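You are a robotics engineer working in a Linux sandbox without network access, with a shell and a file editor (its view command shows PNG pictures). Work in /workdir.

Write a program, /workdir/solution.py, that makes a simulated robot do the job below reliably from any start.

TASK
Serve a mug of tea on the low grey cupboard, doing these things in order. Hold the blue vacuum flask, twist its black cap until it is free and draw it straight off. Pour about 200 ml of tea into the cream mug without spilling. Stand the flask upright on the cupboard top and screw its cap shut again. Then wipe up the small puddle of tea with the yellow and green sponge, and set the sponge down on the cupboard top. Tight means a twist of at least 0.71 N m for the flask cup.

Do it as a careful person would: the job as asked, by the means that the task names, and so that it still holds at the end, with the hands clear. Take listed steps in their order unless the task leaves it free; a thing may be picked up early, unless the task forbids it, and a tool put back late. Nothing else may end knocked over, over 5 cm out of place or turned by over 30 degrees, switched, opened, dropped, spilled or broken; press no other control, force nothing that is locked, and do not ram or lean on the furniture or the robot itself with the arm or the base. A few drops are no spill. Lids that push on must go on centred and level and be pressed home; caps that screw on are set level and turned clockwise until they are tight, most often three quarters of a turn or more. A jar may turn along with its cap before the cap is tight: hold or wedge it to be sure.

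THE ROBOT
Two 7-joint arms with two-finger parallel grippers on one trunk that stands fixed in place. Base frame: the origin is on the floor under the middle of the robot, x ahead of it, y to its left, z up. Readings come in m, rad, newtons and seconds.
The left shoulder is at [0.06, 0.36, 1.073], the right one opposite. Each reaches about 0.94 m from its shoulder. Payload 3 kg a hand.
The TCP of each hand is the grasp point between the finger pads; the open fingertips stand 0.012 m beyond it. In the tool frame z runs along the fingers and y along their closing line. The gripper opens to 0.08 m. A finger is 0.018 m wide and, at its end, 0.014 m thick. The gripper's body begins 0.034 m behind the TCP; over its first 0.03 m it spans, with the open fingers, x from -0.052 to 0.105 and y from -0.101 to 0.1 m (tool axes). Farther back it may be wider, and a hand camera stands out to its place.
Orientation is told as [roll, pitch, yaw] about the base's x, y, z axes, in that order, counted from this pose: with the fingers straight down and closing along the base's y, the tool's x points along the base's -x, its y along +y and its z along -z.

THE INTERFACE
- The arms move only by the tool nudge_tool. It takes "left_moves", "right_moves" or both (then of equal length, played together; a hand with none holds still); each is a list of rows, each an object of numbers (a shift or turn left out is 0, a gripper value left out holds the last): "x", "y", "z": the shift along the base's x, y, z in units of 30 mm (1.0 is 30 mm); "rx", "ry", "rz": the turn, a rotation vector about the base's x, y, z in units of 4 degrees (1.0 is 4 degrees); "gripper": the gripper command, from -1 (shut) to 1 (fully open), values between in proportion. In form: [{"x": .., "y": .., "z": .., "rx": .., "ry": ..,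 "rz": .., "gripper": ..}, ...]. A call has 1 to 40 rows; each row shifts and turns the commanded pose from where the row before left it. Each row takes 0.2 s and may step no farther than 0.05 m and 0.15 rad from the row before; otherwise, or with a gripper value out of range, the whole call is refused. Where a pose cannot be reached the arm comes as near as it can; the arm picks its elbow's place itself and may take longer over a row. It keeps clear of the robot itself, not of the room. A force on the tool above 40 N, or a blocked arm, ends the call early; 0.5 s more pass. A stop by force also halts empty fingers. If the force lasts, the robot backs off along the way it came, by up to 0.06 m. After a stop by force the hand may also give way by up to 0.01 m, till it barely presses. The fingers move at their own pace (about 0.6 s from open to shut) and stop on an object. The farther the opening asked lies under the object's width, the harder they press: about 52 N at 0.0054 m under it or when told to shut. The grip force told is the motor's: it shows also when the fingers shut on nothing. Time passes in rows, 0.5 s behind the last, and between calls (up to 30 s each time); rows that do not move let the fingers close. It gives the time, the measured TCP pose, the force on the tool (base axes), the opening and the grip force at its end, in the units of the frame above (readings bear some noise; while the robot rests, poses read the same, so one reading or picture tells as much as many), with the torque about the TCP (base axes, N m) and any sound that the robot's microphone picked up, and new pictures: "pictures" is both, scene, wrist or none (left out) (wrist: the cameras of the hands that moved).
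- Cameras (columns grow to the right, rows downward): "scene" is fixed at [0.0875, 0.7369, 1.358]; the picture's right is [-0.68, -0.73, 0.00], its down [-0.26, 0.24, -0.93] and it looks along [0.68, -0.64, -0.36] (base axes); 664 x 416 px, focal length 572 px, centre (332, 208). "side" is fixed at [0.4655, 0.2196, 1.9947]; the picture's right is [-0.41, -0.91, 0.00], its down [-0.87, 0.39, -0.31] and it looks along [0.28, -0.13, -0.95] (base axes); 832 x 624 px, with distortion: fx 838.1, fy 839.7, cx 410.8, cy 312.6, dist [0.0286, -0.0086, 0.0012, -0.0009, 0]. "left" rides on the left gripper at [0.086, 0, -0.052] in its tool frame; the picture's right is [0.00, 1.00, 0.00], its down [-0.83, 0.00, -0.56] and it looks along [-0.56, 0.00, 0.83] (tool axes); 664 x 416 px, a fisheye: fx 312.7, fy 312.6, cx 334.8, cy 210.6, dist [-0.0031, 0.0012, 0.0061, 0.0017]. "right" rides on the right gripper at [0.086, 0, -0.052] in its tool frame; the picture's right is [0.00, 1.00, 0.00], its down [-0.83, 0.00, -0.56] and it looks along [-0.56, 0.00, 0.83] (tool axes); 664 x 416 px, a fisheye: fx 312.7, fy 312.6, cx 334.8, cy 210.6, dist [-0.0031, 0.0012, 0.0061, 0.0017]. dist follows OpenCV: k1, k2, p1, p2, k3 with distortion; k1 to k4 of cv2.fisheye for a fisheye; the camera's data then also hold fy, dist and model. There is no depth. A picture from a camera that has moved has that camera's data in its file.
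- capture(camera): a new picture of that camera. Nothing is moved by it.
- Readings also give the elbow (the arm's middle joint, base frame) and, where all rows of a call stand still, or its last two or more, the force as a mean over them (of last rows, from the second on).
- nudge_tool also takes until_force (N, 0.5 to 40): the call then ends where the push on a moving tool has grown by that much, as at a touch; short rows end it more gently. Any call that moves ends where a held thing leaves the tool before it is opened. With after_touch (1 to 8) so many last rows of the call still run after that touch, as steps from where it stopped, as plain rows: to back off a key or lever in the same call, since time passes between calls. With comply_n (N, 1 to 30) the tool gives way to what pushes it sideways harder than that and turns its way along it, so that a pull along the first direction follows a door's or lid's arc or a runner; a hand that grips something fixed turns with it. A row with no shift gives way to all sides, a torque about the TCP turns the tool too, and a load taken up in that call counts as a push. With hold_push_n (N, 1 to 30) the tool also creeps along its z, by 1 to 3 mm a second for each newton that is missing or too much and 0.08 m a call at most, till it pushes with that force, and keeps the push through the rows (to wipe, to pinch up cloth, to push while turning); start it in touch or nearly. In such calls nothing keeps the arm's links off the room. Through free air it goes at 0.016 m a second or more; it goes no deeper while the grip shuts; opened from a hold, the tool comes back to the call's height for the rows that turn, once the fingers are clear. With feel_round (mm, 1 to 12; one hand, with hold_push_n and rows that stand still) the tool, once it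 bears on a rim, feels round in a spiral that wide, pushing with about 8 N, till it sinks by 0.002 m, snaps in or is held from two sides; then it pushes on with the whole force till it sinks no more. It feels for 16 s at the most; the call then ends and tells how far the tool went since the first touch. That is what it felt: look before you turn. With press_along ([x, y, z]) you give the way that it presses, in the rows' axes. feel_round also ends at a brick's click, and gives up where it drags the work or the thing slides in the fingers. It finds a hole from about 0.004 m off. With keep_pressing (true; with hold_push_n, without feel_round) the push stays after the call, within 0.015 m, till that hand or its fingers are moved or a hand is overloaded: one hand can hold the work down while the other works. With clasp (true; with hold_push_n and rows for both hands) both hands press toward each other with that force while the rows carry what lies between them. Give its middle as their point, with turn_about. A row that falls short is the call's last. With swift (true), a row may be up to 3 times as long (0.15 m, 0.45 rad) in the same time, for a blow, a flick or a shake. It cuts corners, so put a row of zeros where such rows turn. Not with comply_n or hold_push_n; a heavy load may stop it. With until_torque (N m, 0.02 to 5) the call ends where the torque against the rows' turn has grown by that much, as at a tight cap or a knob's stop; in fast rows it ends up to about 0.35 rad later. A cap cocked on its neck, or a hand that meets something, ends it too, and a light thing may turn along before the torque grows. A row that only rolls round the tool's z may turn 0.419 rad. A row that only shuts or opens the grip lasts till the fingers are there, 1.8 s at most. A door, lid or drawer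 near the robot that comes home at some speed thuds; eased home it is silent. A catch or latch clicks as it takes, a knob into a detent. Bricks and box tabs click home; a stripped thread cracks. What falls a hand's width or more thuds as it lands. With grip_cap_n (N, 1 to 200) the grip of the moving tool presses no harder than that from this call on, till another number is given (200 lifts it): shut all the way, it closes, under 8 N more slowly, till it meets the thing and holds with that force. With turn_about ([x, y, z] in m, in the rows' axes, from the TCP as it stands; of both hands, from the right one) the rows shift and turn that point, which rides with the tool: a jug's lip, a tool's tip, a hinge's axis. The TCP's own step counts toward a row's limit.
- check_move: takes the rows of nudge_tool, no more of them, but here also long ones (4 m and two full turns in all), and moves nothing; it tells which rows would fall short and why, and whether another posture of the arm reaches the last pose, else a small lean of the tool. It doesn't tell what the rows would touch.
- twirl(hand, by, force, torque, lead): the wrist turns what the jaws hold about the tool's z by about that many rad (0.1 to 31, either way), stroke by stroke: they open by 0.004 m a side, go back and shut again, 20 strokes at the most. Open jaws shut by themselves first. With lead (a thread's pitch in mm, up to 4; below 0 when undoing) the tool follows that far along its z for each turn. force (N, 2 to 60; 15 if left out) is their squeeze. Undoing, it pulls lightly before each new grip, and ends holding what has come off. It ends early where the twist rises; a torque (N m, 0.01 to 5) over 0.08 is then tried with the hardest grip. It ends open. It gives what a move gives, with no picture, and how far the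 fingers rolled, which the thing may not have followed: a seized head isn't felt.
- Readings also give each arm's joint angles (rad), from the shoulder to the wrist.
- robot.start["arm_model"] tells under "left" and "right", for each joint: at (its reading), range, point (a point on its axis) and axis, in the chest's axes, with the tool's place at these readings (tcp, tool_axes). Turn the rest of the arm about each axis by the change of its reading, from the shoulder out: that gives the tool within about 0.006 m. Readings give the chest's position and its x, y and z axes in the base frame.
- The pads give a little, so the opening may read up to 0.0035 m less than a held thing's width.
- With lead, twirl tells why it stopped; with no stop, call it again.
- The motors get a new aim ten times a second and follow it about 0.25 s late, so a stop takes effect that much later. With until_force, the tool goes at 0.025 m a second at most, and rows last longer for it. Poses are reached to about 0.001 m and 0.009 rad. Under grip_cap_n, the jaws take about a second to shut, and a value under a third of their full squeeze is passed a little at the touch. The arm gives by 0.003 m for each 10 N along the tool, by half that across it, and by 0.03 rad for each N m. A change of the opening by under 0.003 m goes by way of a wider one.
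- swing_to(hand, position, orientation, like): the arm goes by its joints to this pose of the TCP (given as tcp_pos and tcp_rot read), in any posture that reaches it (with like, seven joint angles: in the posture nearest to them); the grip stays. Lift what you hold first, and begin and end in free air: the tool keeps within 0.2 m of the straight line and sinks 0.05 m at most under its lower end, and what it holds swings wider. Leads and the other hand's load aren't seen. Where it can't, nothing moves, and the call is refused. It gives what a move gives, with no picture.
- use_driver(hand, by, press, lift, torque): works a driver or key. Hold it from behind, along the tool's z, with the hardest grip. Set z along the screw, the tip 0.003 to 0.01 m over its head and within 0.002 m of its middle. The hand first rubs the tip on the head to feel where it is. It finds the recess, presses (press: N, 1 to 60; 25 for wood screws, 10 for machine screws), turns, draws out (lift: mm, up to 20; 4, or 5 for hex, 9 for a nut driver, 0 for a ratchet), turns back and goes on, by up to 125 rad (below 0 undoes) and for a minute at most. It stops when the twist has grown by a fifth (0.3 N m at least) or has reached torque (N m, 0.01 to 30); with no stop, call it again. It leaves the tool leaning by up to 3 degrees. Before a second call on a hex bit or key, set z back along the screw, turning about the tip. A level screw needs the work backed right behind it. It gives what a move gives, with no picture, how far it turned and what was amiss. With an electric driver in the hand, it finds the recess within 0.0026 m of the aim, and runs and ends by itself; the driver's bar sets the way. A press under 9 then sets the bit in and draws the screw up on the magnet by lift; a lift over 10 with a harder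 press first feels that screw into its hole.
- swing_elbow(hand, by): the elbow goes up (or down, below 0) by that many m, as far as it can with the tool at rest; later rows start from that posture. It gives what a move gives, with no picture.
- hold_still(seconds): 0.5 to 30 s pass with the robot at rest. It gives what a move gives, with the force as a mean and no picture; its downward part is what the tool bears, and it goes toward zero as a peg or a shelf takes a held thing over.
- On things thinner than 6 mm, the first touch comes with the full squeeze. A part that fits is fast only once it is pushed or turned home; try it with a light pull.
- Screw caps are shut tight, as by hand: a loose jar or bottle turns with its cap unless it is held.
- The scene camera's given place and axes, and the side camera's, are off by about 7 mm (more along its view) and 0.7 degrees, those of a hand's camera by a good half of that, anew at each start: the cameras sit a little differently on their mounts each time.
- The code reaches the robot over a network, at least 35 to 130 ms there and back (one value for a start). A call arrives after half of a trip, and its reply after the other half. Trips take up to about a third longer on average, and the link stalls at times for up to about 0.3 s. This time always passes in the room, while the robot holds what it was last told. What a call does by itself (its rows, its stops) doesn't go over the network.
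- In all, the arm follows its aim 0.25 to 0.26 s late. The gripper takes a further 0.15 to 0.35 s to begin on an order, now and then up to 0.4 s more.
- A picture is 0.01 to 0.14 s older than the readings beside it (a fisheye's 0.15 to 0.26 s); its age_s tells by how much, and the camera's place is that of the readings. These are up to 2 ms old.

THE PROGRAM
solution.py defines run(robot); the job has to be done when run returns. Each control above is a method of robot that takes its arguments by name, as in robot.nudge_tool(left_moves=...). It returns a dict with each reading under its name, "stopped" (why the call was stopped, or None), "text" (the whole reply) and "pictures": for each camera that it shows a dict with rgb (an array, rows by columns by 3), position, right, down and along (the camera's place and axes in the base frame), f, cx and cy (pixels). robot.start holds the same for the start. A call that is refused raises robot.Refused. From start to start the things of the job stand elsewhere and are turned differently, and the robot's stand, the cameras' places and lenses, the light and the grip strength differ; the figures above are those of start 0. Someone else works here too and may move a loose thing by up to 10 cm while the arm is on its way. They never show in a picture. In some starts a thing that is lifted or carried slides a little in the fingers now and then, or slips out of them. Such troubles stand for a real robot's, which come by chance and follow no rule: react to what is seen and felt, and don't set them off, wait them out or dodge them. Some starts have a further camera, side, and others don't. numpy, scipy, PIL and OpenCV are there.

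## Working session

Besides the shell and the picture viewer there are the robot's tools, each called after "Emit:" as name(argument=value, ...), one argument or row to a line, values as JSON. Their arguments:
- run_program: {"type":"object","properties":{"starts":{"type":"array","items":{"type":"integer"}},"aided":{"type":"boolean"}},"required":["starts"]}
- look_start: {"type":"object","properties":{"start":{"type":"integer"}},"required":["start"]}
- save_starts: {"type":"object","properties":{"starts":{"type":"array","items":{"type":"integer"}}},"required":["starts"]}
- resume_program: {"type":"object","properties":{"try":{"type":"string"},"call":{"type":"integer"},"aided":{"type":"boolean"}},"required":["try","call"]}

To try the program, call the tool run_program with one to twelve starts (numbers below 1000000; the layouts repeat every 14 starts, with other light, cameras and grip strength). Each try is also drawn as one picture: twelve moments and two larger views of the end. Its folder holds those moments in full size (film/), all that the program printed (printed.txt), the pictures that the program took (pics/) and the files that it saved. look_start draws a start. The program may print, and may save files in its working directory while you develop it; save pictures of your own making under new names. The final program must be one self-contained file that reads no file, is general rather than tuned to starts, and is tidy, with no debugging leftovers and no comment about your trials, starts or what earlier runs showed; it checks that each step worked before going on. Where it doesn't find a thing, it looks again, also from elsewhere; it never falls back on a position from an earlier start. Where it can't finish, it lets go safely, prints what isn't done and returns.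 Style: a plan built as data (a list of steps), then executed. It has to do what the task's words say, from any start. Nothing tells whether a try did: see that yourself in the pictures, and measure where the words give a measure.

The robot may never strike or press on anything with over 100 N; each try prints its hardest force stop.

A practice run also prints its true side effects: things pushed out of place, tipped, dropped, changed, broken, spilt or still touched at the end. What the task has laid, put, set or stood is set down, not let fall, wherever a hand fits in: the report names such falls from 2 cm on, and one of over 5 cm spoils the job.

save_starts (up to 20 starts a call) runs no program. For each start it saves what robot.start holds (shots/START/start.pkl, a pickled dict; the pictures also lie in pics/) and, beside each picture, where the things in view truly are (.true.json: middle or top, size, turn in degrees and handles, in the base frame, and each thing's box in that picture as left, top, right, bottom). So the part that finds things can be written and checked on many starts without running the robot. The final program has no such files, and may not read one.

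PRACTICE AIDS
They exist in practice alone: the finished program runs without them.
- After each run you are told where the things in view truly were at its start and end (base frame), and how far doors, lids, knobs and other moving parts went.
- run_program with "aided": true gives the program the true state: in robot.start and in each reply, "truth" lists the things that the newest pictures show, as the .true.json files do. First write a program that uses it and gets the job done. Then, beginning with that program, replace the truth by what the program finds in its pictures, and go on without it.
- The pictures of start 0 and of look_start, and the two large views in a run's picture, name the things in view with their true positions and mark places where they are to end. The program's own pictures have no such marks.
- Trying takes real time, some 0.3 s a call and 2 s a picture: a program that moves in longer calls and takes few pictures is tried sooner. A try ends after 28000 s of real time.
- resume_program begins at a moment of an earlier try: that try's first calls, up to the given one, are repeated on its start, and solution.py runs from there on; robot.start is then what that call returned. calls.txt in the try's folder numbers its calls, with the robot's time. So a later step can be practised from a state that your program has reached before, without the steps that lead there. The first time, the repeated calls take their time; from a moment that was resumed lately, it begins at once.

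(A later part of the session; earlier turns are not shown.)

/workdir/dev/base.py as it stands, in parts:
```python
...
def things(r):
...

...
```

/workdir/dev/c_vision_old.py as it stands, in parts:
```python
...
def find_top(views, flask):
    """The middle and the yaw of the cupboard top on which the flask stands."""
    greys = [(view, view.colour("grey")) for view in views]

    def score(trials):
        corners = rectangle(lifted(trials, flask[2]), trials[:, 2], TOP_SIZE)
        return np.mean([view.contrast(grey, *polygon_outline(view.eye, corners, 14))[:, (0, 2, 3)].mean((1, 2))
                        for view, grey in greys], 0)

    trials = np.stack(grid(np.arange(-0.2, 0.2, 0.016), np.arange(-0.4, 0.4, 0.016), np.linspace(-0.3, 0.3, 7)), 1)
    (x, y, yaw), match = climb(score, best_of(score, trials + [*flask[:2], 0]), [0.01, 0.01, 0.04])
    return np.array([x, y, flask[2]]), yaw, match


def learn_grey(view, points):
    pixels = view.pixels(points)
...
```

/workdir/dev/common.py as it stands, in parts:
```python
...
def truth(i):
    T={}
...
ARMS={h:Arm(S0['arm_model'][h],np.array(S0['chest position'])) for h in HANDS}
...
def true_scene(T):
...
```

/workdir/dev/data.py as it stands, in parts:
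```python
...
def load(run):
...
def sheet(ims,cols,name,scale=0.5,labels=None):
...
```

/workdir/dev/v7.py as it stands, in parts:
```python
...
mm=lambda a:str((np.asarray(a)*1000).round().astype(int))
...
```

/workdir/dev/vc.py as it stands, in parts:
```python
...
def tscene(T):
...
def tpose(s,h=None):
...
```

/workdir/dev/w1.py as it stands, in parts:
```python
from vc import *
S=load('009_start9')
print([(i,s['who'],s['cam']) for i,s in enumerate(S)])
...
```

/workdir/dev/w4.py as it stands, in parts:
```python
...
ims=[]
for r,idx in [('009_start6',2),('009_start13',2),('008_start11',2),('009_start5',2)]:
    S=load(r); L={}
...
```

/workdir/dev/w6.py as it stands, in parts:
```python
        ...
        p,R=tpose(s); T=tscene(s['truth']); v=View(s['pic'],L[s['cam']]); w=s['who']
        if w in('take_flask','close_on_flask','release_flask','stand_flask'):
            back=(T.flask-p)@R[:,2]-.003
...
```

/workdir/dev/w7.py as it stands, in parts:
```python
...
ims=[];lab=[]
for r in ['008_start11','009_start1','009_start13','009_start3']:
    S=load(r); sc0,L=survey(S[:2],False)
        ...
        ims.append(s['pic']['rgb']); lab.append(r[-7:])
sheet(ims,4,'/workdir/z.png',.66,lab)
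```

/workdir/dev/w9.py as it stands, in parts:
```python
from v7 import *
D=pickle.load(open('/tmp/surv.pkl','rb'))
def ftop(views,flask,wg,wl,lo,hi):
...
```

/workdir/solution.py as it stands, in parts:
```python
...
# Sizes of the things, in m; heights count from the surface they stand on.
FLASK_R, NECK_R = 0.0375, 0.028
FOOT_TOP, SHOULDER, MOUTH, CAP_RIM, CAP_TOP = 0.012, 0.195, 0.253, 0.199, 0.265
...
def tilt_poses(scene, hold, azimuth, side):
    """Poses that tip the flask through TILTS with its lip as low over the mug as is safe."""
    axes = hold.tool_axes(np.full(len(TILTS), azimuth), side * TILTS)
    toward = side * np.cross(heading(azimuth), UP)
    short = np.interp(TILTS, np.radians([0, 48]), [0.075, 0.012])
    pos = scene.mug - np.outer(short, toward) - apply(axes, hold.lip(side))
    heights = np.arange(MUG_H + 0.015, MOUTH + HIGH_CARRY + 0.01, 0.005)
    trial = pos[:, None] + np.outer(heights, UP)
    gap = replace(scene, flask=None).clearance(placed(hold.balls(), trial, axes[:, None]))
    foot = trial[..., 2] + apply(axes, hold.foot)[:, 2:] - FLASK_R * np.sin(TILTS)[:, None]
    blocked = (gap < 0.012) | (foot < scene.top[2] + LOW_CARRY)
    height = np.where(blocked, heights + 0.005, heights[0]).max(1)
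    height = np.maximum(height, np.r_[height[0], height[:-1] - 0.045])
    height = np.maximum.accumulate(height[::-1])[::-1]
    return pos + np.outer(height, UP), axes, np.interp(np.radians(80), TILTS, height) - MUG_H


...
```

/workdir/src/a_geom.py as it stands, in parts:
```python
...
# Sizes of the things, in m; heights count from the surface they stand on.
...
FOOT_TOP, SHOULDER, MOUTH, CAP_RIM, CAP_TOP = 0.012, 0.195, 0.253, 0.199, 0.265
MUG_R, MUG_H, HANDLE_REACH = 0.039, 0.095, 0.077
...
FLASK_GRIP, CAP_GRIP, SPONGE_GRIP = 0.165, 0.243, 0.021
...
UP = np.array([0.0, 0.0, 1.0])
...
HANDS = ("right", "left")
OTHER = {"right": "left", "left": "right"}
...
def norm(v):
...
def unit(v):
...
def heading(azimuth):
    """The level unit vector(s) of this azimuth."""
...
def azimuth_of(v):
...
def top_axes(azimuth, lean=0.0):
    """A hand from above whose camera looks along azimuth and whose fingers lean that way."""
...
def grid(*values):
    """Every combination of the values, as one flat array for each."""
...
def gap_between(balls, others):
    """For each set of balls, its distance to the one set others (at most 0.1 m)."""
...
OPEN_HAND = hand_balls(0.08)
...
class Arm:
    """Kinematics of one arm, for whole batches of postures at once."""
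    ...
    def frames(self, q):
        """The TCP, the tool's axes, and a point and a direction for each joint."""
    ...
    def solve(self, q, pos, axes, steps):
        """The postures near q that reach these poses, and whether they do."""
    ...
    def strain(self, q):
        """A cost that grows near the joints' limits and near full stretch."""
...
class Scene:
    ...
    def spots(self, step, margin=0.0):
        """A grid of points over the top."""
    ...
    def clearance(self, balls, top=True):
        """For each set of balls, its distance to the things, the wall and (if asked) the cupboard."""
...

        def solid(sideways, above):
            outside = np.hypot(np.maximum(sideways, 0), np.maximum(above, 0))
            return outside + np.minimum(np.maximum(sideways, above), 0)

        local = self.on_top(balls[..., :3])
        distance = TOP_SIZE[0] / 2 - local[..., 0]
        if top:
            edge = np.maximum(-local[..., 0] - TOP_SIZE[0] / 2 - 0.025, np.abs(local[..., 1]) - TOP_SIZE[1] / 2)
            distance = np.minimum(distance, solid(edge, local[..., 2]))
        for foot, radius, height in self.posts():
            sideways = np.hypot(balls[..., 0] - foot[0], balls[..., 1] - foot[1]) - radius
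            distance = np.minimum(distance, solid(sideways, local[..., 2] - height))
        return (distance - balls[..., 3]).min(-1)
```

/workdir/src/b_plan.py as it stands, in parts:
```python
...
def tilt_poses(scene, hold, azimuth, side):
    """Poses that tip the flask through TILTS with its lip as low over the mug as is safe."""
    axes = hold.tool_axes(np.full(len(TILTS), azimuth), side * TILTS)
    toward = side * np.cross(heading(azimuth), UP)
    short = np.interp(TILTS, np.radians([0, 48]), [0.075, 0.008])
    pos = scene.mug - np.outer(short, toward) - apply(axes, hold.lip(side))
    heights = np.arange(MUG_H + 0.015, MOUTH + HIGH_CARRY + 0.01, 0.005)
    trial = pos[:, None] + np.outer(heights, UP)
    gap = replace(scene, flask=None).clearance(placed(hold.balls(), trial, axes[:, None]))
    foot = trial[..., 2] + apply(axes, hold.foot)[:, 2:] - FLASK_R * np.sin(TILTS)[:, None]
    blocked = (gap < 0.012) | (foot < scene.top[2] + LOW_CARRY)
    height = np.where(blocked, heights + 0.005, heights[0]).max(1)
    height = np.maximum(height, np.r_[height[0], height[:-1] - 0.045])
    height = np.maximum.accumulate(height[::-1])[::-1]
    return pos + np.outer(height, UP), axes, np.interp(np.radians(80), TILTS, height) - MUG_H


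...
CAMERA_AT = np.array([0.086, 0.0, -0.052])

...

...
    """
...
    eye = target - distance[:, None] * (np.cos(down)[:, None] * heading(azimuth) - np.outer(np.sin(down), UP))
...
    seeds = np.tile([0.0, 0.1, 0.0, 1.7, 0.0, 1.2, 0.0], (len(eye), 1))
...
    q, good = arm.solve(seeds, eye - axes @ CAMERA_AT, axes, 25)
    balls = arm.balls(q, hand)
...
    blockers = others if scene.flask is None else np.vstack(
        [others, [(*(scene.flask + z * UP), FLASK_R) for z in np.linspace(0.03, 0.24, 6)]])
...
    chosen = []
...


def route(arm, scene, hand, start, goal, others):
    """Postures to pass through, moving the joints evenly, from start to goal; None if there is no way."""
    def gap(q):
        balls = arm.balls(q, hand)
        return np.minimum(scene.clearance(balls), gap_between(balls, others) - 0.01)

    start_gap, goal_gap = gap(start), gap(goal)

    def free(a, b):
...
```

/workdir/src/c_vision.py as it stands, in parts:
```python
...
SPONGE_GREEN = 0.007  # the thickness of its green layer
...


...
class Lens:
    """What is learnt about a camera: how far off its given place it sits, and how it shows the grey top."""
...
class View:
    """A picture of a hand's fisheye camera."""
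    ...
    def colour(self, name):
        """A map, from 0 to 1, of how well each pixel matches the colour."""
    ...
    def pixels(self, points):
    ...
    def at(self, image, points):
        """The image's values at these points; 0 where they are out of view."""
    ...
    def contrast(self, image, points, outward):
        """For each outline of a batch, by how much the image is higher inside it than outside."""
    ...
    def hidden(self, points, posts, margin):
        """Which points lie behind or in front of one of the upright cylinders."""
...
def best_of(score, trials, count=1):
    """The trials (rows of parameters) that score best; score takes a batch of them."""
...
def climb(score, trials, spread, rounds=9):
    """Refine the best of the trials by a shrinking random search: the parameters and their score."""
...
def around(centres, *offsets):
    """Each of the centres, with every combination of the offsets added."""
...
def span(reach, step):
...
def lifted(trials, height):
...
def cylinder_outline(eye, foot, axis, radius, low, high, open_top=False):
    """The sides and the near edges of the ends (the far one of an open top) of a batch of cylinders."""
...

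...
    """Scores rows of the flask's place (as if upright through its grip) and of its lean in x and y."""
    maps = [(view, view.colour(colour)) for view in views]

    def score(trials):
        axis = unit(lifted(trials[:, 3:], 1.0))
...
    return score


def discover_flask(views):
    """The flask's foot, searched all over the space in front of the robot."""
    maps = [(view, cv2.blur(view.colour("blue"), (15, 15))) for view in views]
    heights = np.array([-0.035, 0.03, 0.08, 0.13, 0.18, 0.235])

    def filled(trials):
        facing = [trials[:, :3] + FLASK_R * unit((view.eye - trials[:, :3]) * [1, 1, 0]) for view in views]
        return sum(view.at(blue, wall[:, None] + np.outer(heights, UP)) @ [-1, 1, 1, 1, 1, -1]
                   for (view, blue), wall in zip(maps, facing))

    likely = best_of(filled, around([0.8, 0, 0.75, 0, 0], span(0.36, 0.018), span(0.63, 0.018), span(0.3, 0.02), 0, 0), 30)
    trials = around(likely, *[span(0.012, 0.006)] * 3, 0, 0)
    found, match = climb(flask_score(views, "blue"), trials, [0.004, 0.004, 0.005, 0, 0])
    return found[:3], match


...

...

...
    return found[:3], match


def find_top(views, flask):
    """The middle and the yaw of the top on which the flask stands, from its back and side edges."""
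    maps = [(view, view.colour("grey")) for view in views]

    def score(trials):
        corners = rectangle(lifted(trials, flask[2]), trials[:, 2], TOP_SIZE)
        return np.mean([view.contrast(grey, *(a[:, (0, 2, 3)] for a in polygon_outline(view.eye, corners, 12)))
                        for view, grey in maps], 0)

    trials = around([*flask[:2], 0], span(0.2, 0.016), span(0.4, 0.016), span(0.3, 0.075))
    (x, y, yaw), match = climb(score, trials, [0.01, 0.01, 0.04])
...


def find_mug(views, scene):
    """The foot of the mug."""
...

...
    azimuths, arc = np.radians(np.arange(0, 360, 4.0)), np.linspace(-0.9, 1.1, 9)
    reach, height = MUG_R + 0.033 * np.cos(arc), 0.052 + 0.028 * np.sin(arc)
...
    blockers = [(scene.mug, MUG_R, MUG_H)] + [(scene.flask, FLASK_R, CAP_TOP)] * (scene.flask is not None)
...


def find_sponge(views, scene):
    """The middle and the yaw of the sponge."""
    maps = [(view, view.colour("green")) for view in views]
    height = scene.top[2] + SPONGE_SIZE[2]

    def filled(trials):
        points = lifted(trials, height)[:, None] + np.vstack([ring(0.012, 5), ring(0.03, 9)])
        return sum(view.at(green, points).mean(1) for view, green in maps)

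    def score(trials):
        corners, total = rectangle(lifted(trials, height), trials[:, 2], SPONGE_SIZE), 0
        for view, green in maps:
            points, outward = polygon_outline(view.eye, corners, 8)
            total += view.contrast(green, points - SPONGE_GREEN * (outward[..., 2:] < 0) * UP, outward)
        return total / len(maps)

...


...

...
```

```bash
cd /workdir; python3 - <<'E'
p='/workdir/src/c_vision.py'; s=open(p).read()
def sub(a,b,new):
    global s
    i=s.index(a); j=s.index(b,i) if b else len(s)
    s=s[:i]+new+s[j:]
s=s.replace('''GOOD_MATCH = 0.45
''','''WALL_TINT = 0.009     # the strip of the top that takes on the wall's colour
''')
sub('def flask_score','def discover_flask','''def flask_score(views, colour, part=slice(None)):
    """Scores rows of the flask's place (as if upright through its grip) and of its lean in x and y."""
    maps = [(view, view.colour(colour)) for view in views]

    def score(trials):
        axis = unit(lifted(trials[:, 3:], 1.0))
        feet, total = trials[:, :3] + FLASK_GRIP * (UP - axis), 0
        for view, blue in maps:
            points, outward = cylinder_outline(view.eye, feet, axis, FLASK_R, FOOT_TOP, SHOULDER)
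            total += view.contrast(blue, points[:, part], outward[:, part])
        return total / len(maps) - 30 * norm(trials[:, 3:]) ** 2
    return score


''')
sub('def find_flask','def find_top','''def find_flask(view, scene, rise=0.0):
    """The flask's foot, near where it last stood and up to rise higher or lower."""
    close = norm(view.eye - scene.flask) < 0.25
    score = flask_score([view], "bluish" if close else "blue", slice(24 if close and not rise else None))
    spread = [0.002, 0.002, rise / 15, 0.008 * close, 0.008 * close]

    def refine(place):
        return climb(score, around(place, span(0.015, 0.003), span(0.015, 0.003), span(rise, 0.003), 0, 0), spread)

    last = [*scene.flask, 0, 0]
    found, match = refine(last)
    if match < 0.5:
        elsewhere = refine(best_of(score, around(last, span(0.12, 0.003), span(0.12, 0.003), 0, 0, 0)))
        found, match = max((found, match), elsewhere, key=lambda fit: fit[1])
    return found[:3], match


''')
s=s.replace("return np.array([x, y, flask[2]]), yaw, match\n\n\ndef find_mug","return np.array([x, y, flask[2]]) + WALL_TINT * heading(yaw), yaw, match\n\n\ndef find_mug")
sub('def find_handle','def find_sponge','''def find_handle(view, scene):
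    """The azimuth of the mug's handle: where a cream loop shows, or else where the view is blocked."""
    azimuths, arc = np.radians(np.arange(0, 360, 4.0)), np.linspace(-0.9, 1.1, 9)
    reach, height = MUG_R + 0.033 * np.cos(arc), 0.052 + 0.028 * np.sin(arc)
    loops = scene.mug + heading(azimuths)[:, None] * reach[:, None] + np.outer(height, UP)
    blockers = [(scene.mug, MUG_R, MUG_H)] + [(scene.flask, FLASK_R, CAP_TOP)] * (scene.flask is not None)
    seen = (view.at(view.colour("cream"), loops) - 0.55) * ~view.hidden(loops, blockers, 0.003)
    return azimuths[np.argmax(ndimage.gaussian_filter1d(seen.sum(1), 1, mode="wrap"))]


''')
s+='''

def find_cap_slide(view, pos, axes):
    """How far the cap has slid out of the hand at this pose, from its rim against the blue flask below."""
    slides = np.arange(-0.008, 0.03, 0.001)
    rim = CAP_R * heading(np.linspace(-0.4, 0.4, 9)) + np.outer(CAP_GRIP - CAP_RIM + slides, UP)[:, None]
    return slides[np.argmin(view.contrast(view.colour("blue"), pos + rim @ axes.T, axes[:, 2]))]
'''
open(p,'w').write(s)

p='/workdir/src/a_geom.py'; s=open(p).read()
s=s.replace("FLASK_R, NECK_R = 0.0375, 0.028","FLASK_R, NECK_R, CAP_R = 0.0375, 0.028, 0.0365")
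s=s.replace('''        """For each set of balls, its distance to the things, the wall and (if asked) the cupboard."""
''','''        """For each set of balls, its distance to the things, the wall and (if asked) the cupboard."""
        if self.top is None:
            return np.ones(balls.shape[:-2])

''')
open(p,'w').write(s)

p='/workdir/src/b_plan.py'; s=open(p).read()
s=s.replace("[0.075, 0.012])","[0.075, 0.008])")
sub('def viewpoints','def route','''def viewpoints(arm, scene, hand, q_now, target, others, slope):
    """Postures, best first and far apart, from which the hand's camera has a free view of the target.

    slope is the wished angle of the view below the level. An empty hand may also turn its camera
    to the far side, which lets it look straight down on distant things.
    """
    side, down, distance, turned = grid(np.radians([-70, -35, 0, 35, 70]), [0.6, 0.85, 1.1, 1.35],
                                        [0.26, 0.34, 0.44, 0.58, 0.75], [0, 1] if hand is OPEN_HAND else [0])
    azimuth = azimuth_of(target - arm.shoulder) + side
    eye = target - distance[:, None] * (np.cos(down)[:, None] * heading(azimuth) - np.outer(np.sin(down), UP))
    axes = top_axes(azimuth + np.pi * turned, np.where(turned, down - np.pi / 2 - 0.55, np.pi / 2 - down - 0.26))
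    seeds = np.tile([0.0, 0.1, 0.0, 1.7, 0.0, 1.2, 0.0], (len(eye), 1))
    seeds[:, 6] = 2.2 * turned * np.sign(side)
    q, good = arm.solve(seeds, eye - axes @ CAMERA_AT, axes, 25)
    balls = arm.balls(q, hand)
    good &= (scene.clearance(balls) > 0.04) & (gap_between(balls, others) > 0.05)
    good &= arm.frames(q)[2][:, 3, 2] > arm.shoulder[2]
    blockers = others if scene.flask is None else np.vstack(
        [others, [(*(scene.flask + z * UP), FLASK_R) for z in np.linspace(0.03, 0.24, 6)]])
    share = np.linspace(0.2, 1, 17)[:, None]
    sight = np.concatenate([target + share * (eye - target)[:, None], np.tile(0.06 * (1 - share), (len(eye), 1, 1))], -1)
    cost = (5 * distance + 2.5 * np.abs(down - slope) + arm.strain(q) + 0.1 * np.abs(q - q_now).sum(1)
            + np.clip(-100 * gap_between(sight, blockers), 0, 4))
    chosen = []
    for i in np.argsort(cost):
        if good[i] and all(norm(eye[i] - eye[k]) > 0.14 for k in chosen):
            chosen.append(i)
    return q[chosen]


''')
open(p,'w').write(s)
E
cd dev; sed -i 's/sc.handle=find_handle(V,sc)/sc.handle=find_handle(V[0],sc)/' v7.py; sed -i 's/find_flask(\[v\],replace(T,flask=sc0.flask if first else T.flask+\[.003,.002,0\]),first)/find_flask(v,replace(T,flask=sc0.flask if first else T.flask+[.003,.002,0]),.03*first)/; s/find_handle(\[v\]/find_handle(v/' w6.py
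cat >> w6.py <<'E'
    print('   cap',[(s['who'],round(find_cap_slide(View(s['pic'],L[s['cam']]),*tpose(s))*1000)) for s in S if s['who'] in('open_cap','shut_cap') and s['state'][s['cam']+'_grip_width']<.078])
E
python3 w6.py | grep -v "| mug\|| sp"
cat > p6.py <<'E'
exec(open('common.py').read())
for i in range(14):
    sc=true_scene(truth(i)); out=[]
    for h in HANDS:
        t=sc.mug+MUG_H*UP
        Q=viewpoints(ARMS[h],sc,OPEN_HAND,Arm.HOME,t,ARMS[OTHER[h]].balls(Arm.HOME,OPEN_HAND),1.35)
        for q in Q[:2]:
            p,R=ARMS[h].frames(q)[:2]; e=p+R@CAMERA_AT-t; out.append(f"{h[0]} d{norm(e):.2f} s{np.degrees(np.arcsin(e[2]/norm(e))):.0f} j7 {q[6]:.1f} |")
    print(i,sc.mug[:2],*out)
E
python3 p6.py
```

```text
start11 | fl | 65:[1.7 1.7 0.8] 0.62 | 61:[-0.   0.6 -0.2] 0.70 | 29:[-0.   7.  14.8] 0.44 | 65:[-0.   0.6 -0.6] 0.67
   cap [('open_cap', 3), ('open_cap', 5), ('shut_cap', 1)]
_start0 | fl | 65:[-0.8  0.5 -0.9] 0.61 | 60:[-0.   0.4 -1. ] 0.69 | 29:[-0.   0.1 -1.1] 0.63
   cap []
_start1 | fl | 64:[ 0.9 -0.5  1.2] 0.65 | 60:[-0.  -0.8  1. ] 0.70 | 29:[ 0.  -0.6  0.4] 0.58
   cap [('open_cap', 5), ('open_cap', 5)]
start13 | fl | 65:[-8.1 -1.8  4.1] 0.54 | 60:[-0.  -1.2  1.6] 0.71 | 31:[-0.  -1.   1.2] 0.64 | 65:[ 0.  -1.   1.5] 0.73
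   cap [('open_cap', 3), ('open_cap', 3), ('shut_cap', 3)]
_start3 | fl | 65:[ 1.8 -0.1 -0. ] 0.59 | 60:[-0.   0.4 -0.3] 0.68 | 30:[0.  1.2 0.7] 0.52 | 64:[-0.   0.9 -0. ] 0.68
   cap [('open_cap', 4), ('open_cap', 6), ('shut_cap', 0)]
_start5 | fl | 64:[-0.9  0.7  1.7] 0.59 | 61:[0.  1.4 1.3] 0.70 | 31:[-0.   1.7  1.9] 0.55
   cap []
_start6 | fl | 65:[-0.6 -0.9 -0.6] 0.55 | 60:[-0.  -1.8 -3. ] 0.56 | 30:[-0.  -1.2 -2.5] 0.46 | 65:[ 0.  -1.8 -1.6] 0.59
   cap [('open_cap', -2), ('open_cap', -3), ('shut_cap', -1)]
_start8 | fl | 64:[2.6 0.3 0.3] 0.63 | 60:[ 0.   0.6 -0.6] 0.73 | 31:[-0.   0.8 -1.2] 0.63
   cap []
_start9 | fl | 65:[-0.9 -1.2 -0.2] 0.67 | 61:[ 0.  -0.7 -1.5] 0.72 | 30:[-0.  -0.1 -1.3] 0.65 | 30:[ 0.  -0.3 -2.3] 0.46 | 70:[ 0.  -0.9 -2. ] 0.58
   cap [('open_cap', 2), ('open_cap', 1), ('shut_cap', 1)]
0 [ 0.694 -0.054] r d0.26 s77 j7 0.1 | r d0.44 s77 j7 -1.9 | l d0.26 s77 j7 -1.2 | l d0.26 s63 j7 -0.6 |
1 [ 0.819 -0.358] r d0.26 s77 j7 -1.3 | r d0.26 s63 j7 -0.7 | l d0.34 s34 j7 0.2 | l d0.58 s34 j7 -0.0 |
2 [ 0.916 -0.173] r d0.34 s77 j7 -1.9 | r d0.26 s49 j7 0.9 | l d0.26 s34 j7 0.1 | l d0.44 s49 j7 -1.3 |
3 [ 0.952 -0.082] r d0.34 s77 j7 -2.1 | r d0.26 s63 j7 1.5 | l d0.44 s49 j7 0.1 | l d0.44 s49 j7 -1.2 |
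4 [ 0.944 -0.143] r d0.34 s77 j7 -2.0 | r d0.26 s63 j7 1.4 | l d0.44 s49 j7 -1.3 | l d0.44 s49 j7 0.0 |
5 [ 0.719 -0.205] r d0.26 s77 j7 0.0 | r d0.44 s77 j7 -1.4 | l d0.34 s63 j7 -1.4 | l d0.26 s49 j7 0.1 |
6 [ 0.802 -0.075] r d0.26 s77 j7 1.4 | r d0.34 s77 j7 -1.5 | l d0.26 s49 j7 0.1 | l d0.34 s49 j7 -0.8 |
7 [ 0.787 -0.209] r d0.26 s77 j7 1.3 | r d0.34 s77 j7 -1.4 | l d0.34 s49 j7 0.1 | l d0.44 s49 j7 -0.8 |
8 [ 0.637 -0.158] r d0.26 s77 j7 0.0 | r d0.44 s77 j7 0.0 | l d0.26 s63 j7 0.1 | l d0.26 s49 j7 -1.4 |
9 [ 0.692 -0.126] r d0.26 s77 j7 0.0 | r d0.44 s77 j7 1.4 | l d0.26 s63 j7 0.1 | l d0.44 s63 j7 0.1 |
10 [ 0.829 -0.217] r d0.26 s77 j7 -1.7 | r d0.26 s63 j7 1.2 | l d0.34 s49 j7 0.1 | l d0.26 s34 j7 -0.9 |
11 [ 0.828 -0.236] r d0.26 s77 j7 1.4 | r d0.34 s77 j7 -1.4 | l d0.34 s49 j7 0.1 | l d0.44 s34 j7 -1.2 |
12 [ 0.797 -0.007] r d0.26 s77 j7 1.5 | r d0.34 s77 j7 -1.5 | l d0.26 s63 j7 0.1 | l d0.34 s77 j7 -1.6 |
13 [ 0.835 -0.287] r d0.26 s77 j7 1.4 | r d0.34 s77 j7 -1.5 | l d0.34 s34 j7 0.2 | l d0.58 s49 j7 0.1 |
```

```bash
cd /workdir/dev; cat > w10.py <<'E'
from v7 import *
D=pickle.load(open('/tmp/surv.pkl','rb')); ims=[]
for r,want in [('008_start11',29),('009_start6',30),('009_start5',31),('009_start9',-30)]:
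    S=load(r); L={h:Lens(**l) for h,l in D[RUNS.index(r)][1].items()}
    c=[s for s in S if s['who']=='close_on_flask' and abs(((tscene(s['truth']).flask-tpose(s)[0])@tpose(s)[1][:,2]-.003)*1000-abs(want))<2]
    s=c[0] if want>0 else c[-1]; v=View(s['pic'],L[s['cam']]); T=tscene(s['truth']); k=2
    g=np.sqrt(sum(cv2.Sobel(v.logs[...,c],cv2.CV_32F,1,0)**2 for c in range(3)))/8
    for im in (s['pic']['rgb'],(np.dstack([v.colour('bluish')]*3)*255).astype(np.uint8),(np.dstack([np.clip(g/.12,0,1)]*3)*255).astype(np.uint8)):
        im=cv2.resize(im,None,fx=k,fy=k)
        for u in v.pixels(cylinder_outline(v.eye,T.flask[None],UP,FLASK_R,FOOT_TOP,SHOULDER)[0][0]): cv2.circle(im,tuple(np.round(u*k+(k-1)/2).astype(int)),2,(255,0,0),-1)
        ims.append(im[:,130*k:540*k])
sheet(ims,3,'/workdir/z.png',.55)
E
python3 w10.py
```

```text
(no output)
```

View /workdir/z.png

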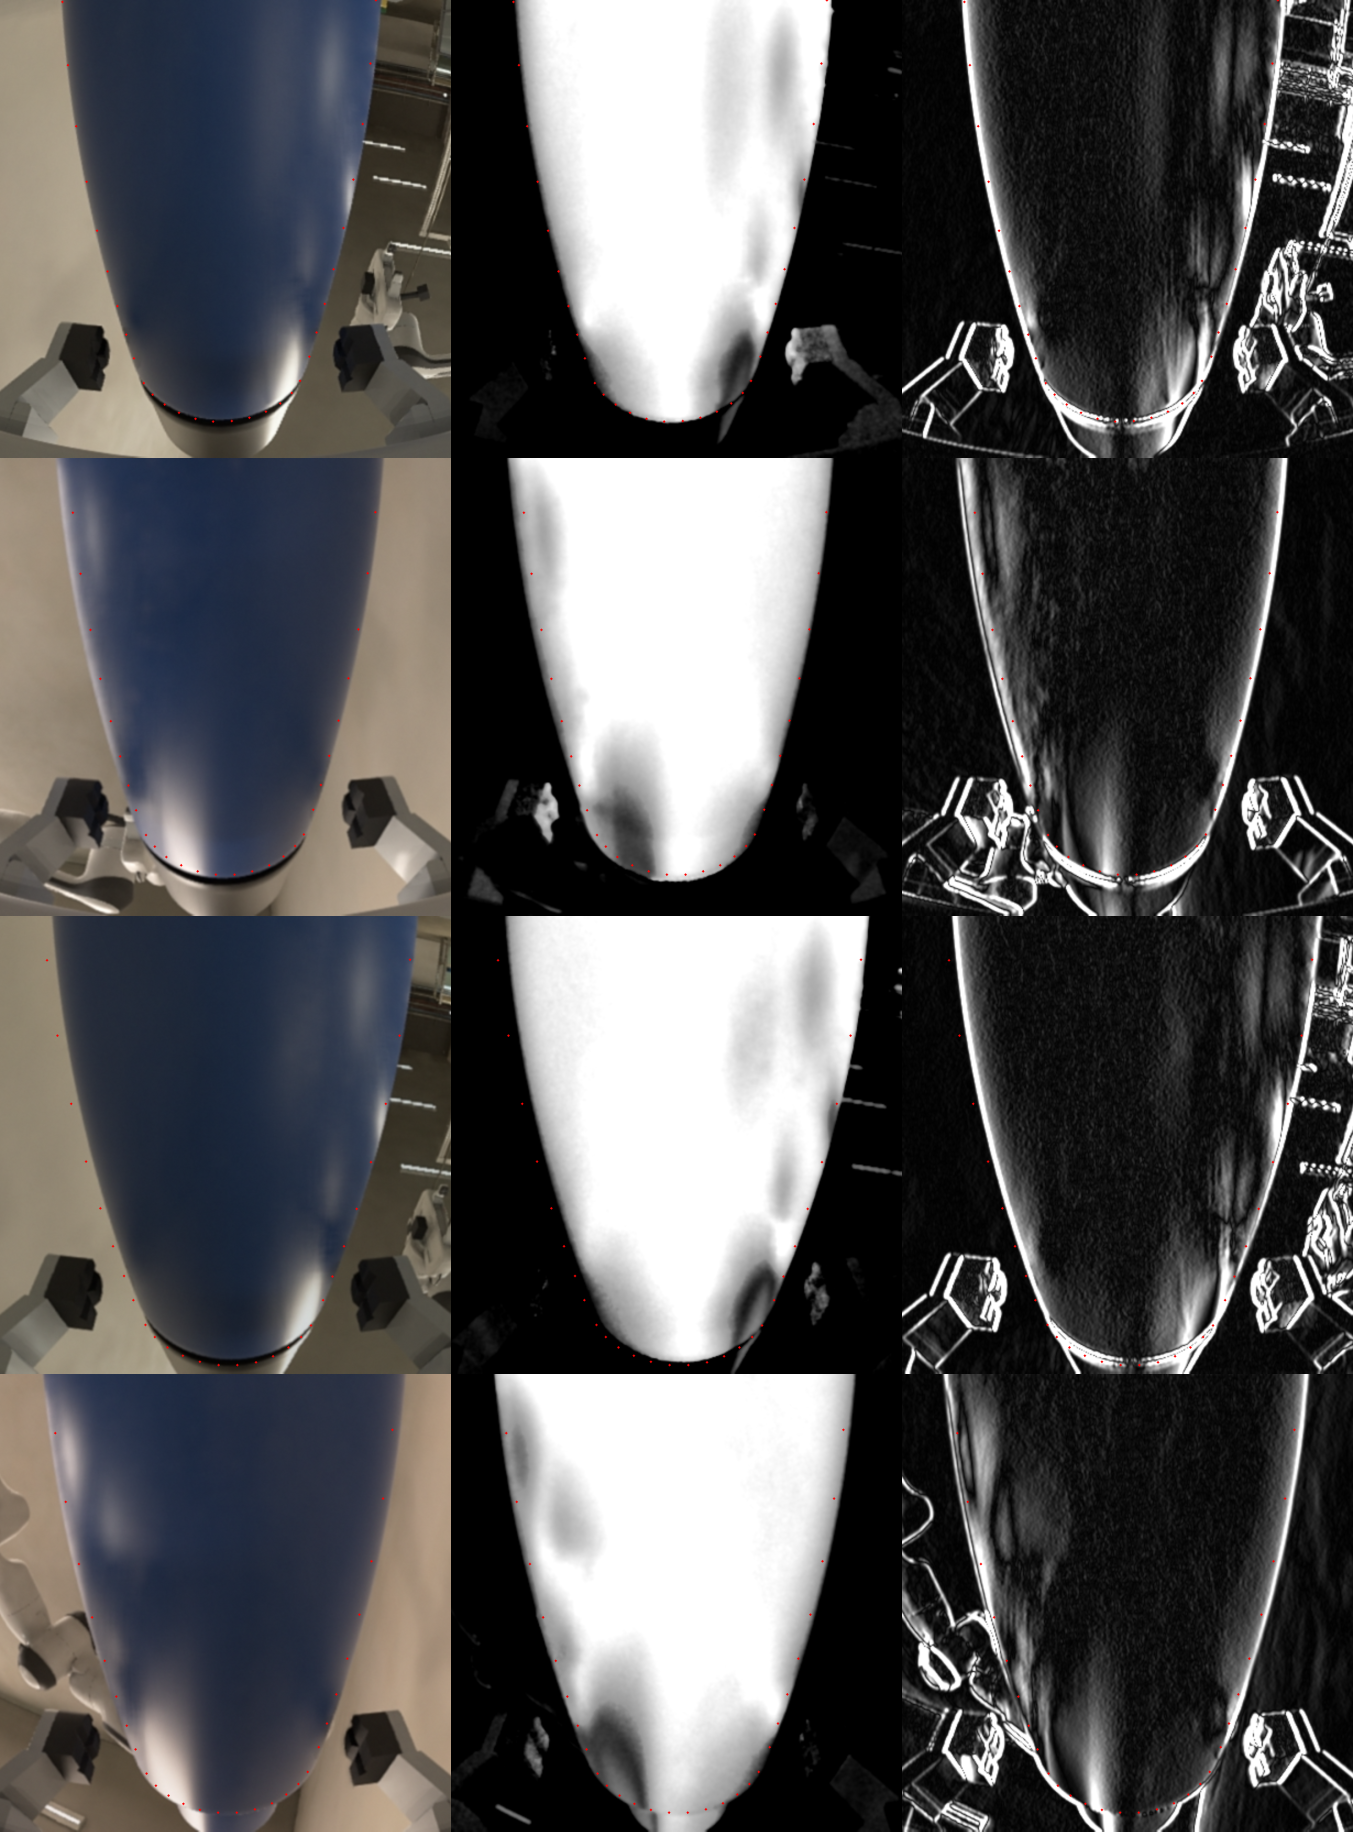

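```bash
cd /workdir; python3 - <<'E'
p='/workdir/src/c_vision.py'; s=open(p).read()
def sub(a,b,new):
    global s
    i=s.index(a); j=s.index(b,i) if b else len(s)
    s=s[:i]+new+s[j:]
sub('def flask_score','def discover_flask','''def flask_score(views, colour, ends=True):
    """Scores rows of the flask's place (as if upright through its grip) and of its lean in x and y."""
    maps = [(view, view.colour(colour)) for view in views]

    def score(trials):
        axis = unit(lifted(trials[:, 3:], 1.0))
        feet, total = trials[:, :3] + FLASK_GRIP * (UP - axis), 0
        for view, blue in maps:
            outline = cylinder_outline(view.eye, feet, axis, FLASK_R, FOOT_TOP, SHOULDER)
            left, right, *rims = (view.contrast(blue, *(a[:, k:k + 12] for a in outline))
                                  for k in range(0, 48 if ends else 24, 12))
            total += (left + right + 2 * np.minimum(left, right) + sum(rims)) / (4 + ends)
        return total / len(maps) - 30 * norm(trials[:, 3:]) ** 2
    return score


''')
sub('def find_flask','def find_top','''def find_flask(view, scene):
    """The flask's foot, seen from afar, wherever it stands on the top."""
    trials = around(scene.spots(0.005).reshape(-1, 3) @ np.eye(3, 5), *[0] * 5)
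    found, match = climb(flask_score([view], "blue"), trials, [0.003, 0.003, 0, 0, 0])
    return found[:3], match


def refine_flask(view, foot, rise=0.0):
    """The flask's foot, seen from just in front of it: near foot, and up to rise higher or lower."""
    trials = around([*foot, 0, 0], span(0.018, 0.0015), span(0.018, 0.0015), span(rise, 0.003), 0, 0)
    found, match = climb(flask_score([view], "bluish", rise > 0), trials, [0.001, 0.001, rise / 15, 0.008, 0.008])
    return found[:3], match


''')
s=s.replace("    trials = around(scene.spots(0.005).reshape(-1, 3) @ np.eye(3, 5), *[0] * 5)\n","    trials = np.pad(scene.spots(0.005).reshape(-1, 3), ((0, 0), (0, 2)))\n")
open(p,'w').write(s)
E
cd dev; sed -i 's/find_flask(v,replace(T,flask=sc0.flask if first else T.flask+\[.003,.002,0\]),.03\*first)/refine_flask(v,sc0.flask if first else T.flask+[.003,.002,0],.03*first); q2=max(refine_flask(v,T.flask+d*R[:,1])[1] for d in(-.075,-.04,.04,.075))/; s/{q:.2f}")\(.*\)$/{q:.2f}")\1/' w6.py; sed -i '0,/{q:.2f}")/s//{q:.2f}\/{q2:.2f}")/' w6.py
cat >> w6.py <<'E'
    T=tscene(S[0]['truth']); print('   far',[(mm(e-T.flask),round(float(q),2)) for e,q in (find_flask(View(s['pic'],L[s['cam']]),T) for s in S[:2])])
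E
python3 w6.py | grep "| fl\|far" > /tmp/a.txt & python3 v7.py | cut -c1-130 > /tmp/b.txt; wait; cat /tmp/a.txt /tmp/b.txt
```

```text
start11 | fl | 65:[1.9 1.7 0.7] 0.61/0.03 | 61:[-0.   0.7 -0.4] 0.63/0.03 | 29:[-0.   0.5 -0.1] 0.50/0.03 | 65:[-0.   0.7 -0.7] 0.62/0.05
   far [('[-3 -3  0]', 0.74), ('[-4 -3  0]', 0.88)]
_start0 | fl | 65:[-2.1  0.5 -0.6] 0.64/0.01 | 60:[-0.   0.4 -1. ] 0.65/0.01 | 29:[-0.   0.1 -1.1] 0.58/0.03
   far [('[-5  0  0]', 0.85), ('[ 0 -2  0]', 0.89)]
_start1 | fl | 64:[ 1.2 -0.5  1. ] 0.63/0.04 | 60:[-0.  -0.7  1.1] 0.63/0.04 | 29:[ 0.  -0.6  0.4] 0.51/0.04
   far [('[-1 -1  0]', 0.74), ('[-10  -2   0]', 0.82)]
start13 | fl | 65:[-4.  -1.5  2. ] 0.65/0.01 | 60:[-0.  -1.2  1.6] 0.67/0.01 | 31:[-0.  -1.   1.2] 0.58/0.03 | 65:[ 0.  -1.   1.5] 0.72/0.01
   far [('[-2  2  0]', 0.76), ('[-4  0  0]', 0.85)]
_start3 | fl | 65:[2.2 0.  0.2] 0.61/0.05 | 60:[-0.   0.4 -0.3] 0.62/0.04 | 30:[0.  0.9 0.4] 0.48/0.03 | 64:[-0.   0.9 -0.1] 0.63/0.05
   far [('[ 0 -3  0]', 0.81), ('[-4 -1  0]', 0.78)]
_start5 | fl | 64:[-1.1  0.7  1.7] 0.62/0.05 | 61:[0.  1.4 1.2] 0.63/0.05 | 31:[-0.   1.7  1.8] 0.50/0.04
   far [('[0 2 0]', 0.87), ('[-6 -6  0]', 0.88)]
_start6 | fl | 65:[ 0.1 -1.  -1.1] 0.56/0.01 | 60:[-0.  -1.8 -2.9] 0.55/0.02 | 30:[-0.  -1.2 -2.5] 0.45/0.02 | 65:[ 0.  -1.8 -1.5] 0.59/0.01
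   far [('[-7 -4  0]', 0.56), ('[-2 -4  0]', 0.79)]
_start8 | fl | 64:[3.1 0.2 0. ] 0.65/0.02 | 60:[ 0.   0.6 -0.6] 0.67/0.02 | 31:[-0.   0.8 -1.1] 0.55/0.04
   far [('[-3 -3  0]', 0.85), ('[ 2 -2  0]', 0.9)]
_start9 | fl | 65:[ 0.8 -1.1 -1.1] 0.65/0.01 | 61:[ 0.  -0.7 -1.6] 0.65/0.01 | 30:[-0.  -0.1 -1.4] 0.57/0.03 | 30:[ 0.  -0.3 -2.2] 0.44/0.02 | 70:[ 0.  -0.9 -2. ] 0.57/0.01
   far [('[-13  -4   0]', 0.81), ('[-5 -2  0]', 0.85)]
start11 1 fl [-4 -3  2] 0.81 top [-6 -2] -0.3 0.40 mug [-6 -4] 5 0.51 sp [ 0 -4] 0 0.81 pud 580 [-2 -4] 3.6s
_start0 1 fl [-2  0  2] 0.86 top [-3  0] -0.5 0.51 mug [-4  2] -2 1.00 sp [ 0 -1] 0 0.95 pud 568 [-2 -2] 3.6s
_start1 1 fl [-8 -4  1] 0.72 top [-14  -4] -1.2 0.32 mug [-9  1] 173 0.66 sp [-9 -3] -0 0.87 pud 584 [-6 -3] 3.4s
start13 1 fl [-6  2  4] 0.81 top [-7 -2] -0.4 0.42 mug [-9  4] 116 0.63 sp [-5  1] 0 1.00 pud 556 [-4  0] 3.7s
_start3 1 fl [ 0 -4 -4] 0.79 top [-2 -4] 0.2 0.47 mug [ 0 -4] 8 0.63 sp [-2 -1] -1 0.55 pud 598 [-1 -3] 3.8s
_start5 1 fl [-9 -3 10] 0.82 top [-10 -12] -0.7 0.33 mug [-9  2] -1 0.98 sp [-13  -6] 1 0.80 pud 570 [-6 -5] 3.9s
_start6 1 fl [-3 -2  2] 0.64 top [-9 -2] 0.1 0.42 mug [-7 -3] -33 0.71 sp [-4 -2] 0 0.77 pud 592 [-6 -5] 3.6s
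_start8 1 fl [ 0 -1  1] 0.86 top [ 1 -4] -0.1 0.43 mug [-1 -1] 1 0.85 sp [ 0 -1] 0 0.84 pud 611 [-3 -4] 3.4s
_start9 1 fl [-7 -1 -1] 0.82 top [-8 -1] -0.2 0.53 mug [-7  0] 2 0.87 sp [-5 -3] -1 0.76 pud 580 [-7 -4] 2.6s
S0 1 fl [-2 -1  4] 0.82 top [-5  1] -0.2 0.48 mug [-4  1] -2 0.95 sp [-1 -3] -0 1.01 pud 569 [-2 -2] 2.4s
S1 1 fl [-5 -2  3] 0.84 top [-12  -9] -0.2 0.29 mug [-7  0] 153 0.77 sp [-8 -4] 0 0.90 pud 576 [-4 -3] 2.4s
S2 1 fl [-4 -2  0] 0.83 top [-5  0] -0.6 0.41 mug [-3 -2] 128 0.52 sp [ 0 -1] -0 0.82 pud 591 [ 0 -1] 2.3s
S3 1 fl [ 1 -3 -1] 0.87 top [-3 -1] 0.1 0.44 mug [ 1 -4] 4 0.58 sp [-2  2] 0 0.54 pud 622 [-1 -3] 2.8s
S4 1 fl [-4  0  6] 0.88 top [-6  4] 0.3 0.37 mug [-7  1] -67 0.64 sp [-3 -3] -0 0.98 pud 558 [-4 -3] 2.8s
S5 1 fl [-6 -1  8] 0.93 top [-7  7] 0.1 0.35 mug [-8  3] -145 0.87 sp [-9 -2] 0 0.85 pud 569 [-4 -2] 2.6s
S6 1 fl [-3 -1  4] 0.79 top [-10  -1] 0.3 0.47 mug [-6 -3] -1 0.69 sp [-4 -3] 0 0.75 pud 578 [-5 -5] 2.3s
S7 1 fl [-1 -1  7] 0.80 top [-7 -5] 0.2 0.20 mug [-6  1] 0 0.66 sp [-4 -6] 0 0.79 pud 524 [-4 -2] 2.2s
S8 1 fl [ 2 -2  0] 0.84 top [ 2 -2] 0.4 0.44 mug [-1 -2] -3 0.82 sp [ 3 -2] -1 0.80 pud 634 [-2 -5] 2.1s
S9 1 fl [-4 -1 -9] 0.72 top [ 1 -1] -0.1 0.44 mug [-1  1] -2 0.65 sp [-1  1] -0 0.78 pud 653 [ 1 -1] 2.1s
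S10 1 fl [-2 -1  4] 0.88 top [-6 -4] -0.3 0.33 mug [-3 -1] 5 0.48 sp [-5 -2] 0 0.93 pud 541 [-4 -1] 2.1s
S11 1 fl [-3 -3  3] 0.89 top [-3 -2] -0.3 0.47 mug [-4 -5] 1 0.48 sp [ 1 -4] 0 0.83 pud 594 [-1 -4] 2.1s
S12 1 fl [-3 -2  6] 0.81 top [-3  4] -0.2 0.39 mug [-4 -1] -1 0.59 sp [-3 -3] -1 0.97 pud 548 [-5 -2] 2.0s
S13 1 fl [-3  0  2] 0.84 top [-4  0] -0.7 0.43 mug [-5  1] 88 0.62 sp [-2  1] 0 0.99 pud 569 [-2  0] 2.0s
S14 1 fl [ 1 -1  4] 0.74 top [3 0] 0.0 0.43 mug [-1  0] -2 0.86 sp [ 2 -2] 0 0.83 pud 579 [-1 -4] 2.0s
S15 1 fl [-1 -2  2] 0.84 top [-4 -1] -0.9 0.39 mug [-2 -1] 153 0.51 sp [-1 -1] -0 0.90 pud 601 [ 0 -2] 2.0s
S16 1 fl [-3  2  1] 0.86 top [-3  3] -0.3 0.43 mug [-4  2] 56 0.58 sp [-2  2] -0 0.94 pud 542 [-3  1] 2.0s
S17 1 fl [-2 -1  4] 0.92 top [-8  3] 1.1 0.33 mug [-6 -2] 8 0.38 sp [-5  0] -0 0.53 pud 583 [-4 -4] 2.0s
S18 1 fl [-2 -2  6] 0.85 top [1 2] -0.2 0.41 mug [-4  0] -3 0.78 sp [-2 -3] -1 0.88 pud 584 [-1 -2] 2.0s
S19 1 fl [-4 -1  3] 0.76 top [-3 -1] 0.3 0.43 mug [-7  1] 3 0.96 sp [-3 -3] -0 0.94 pud 563 [-3 -3] 2.0s
```

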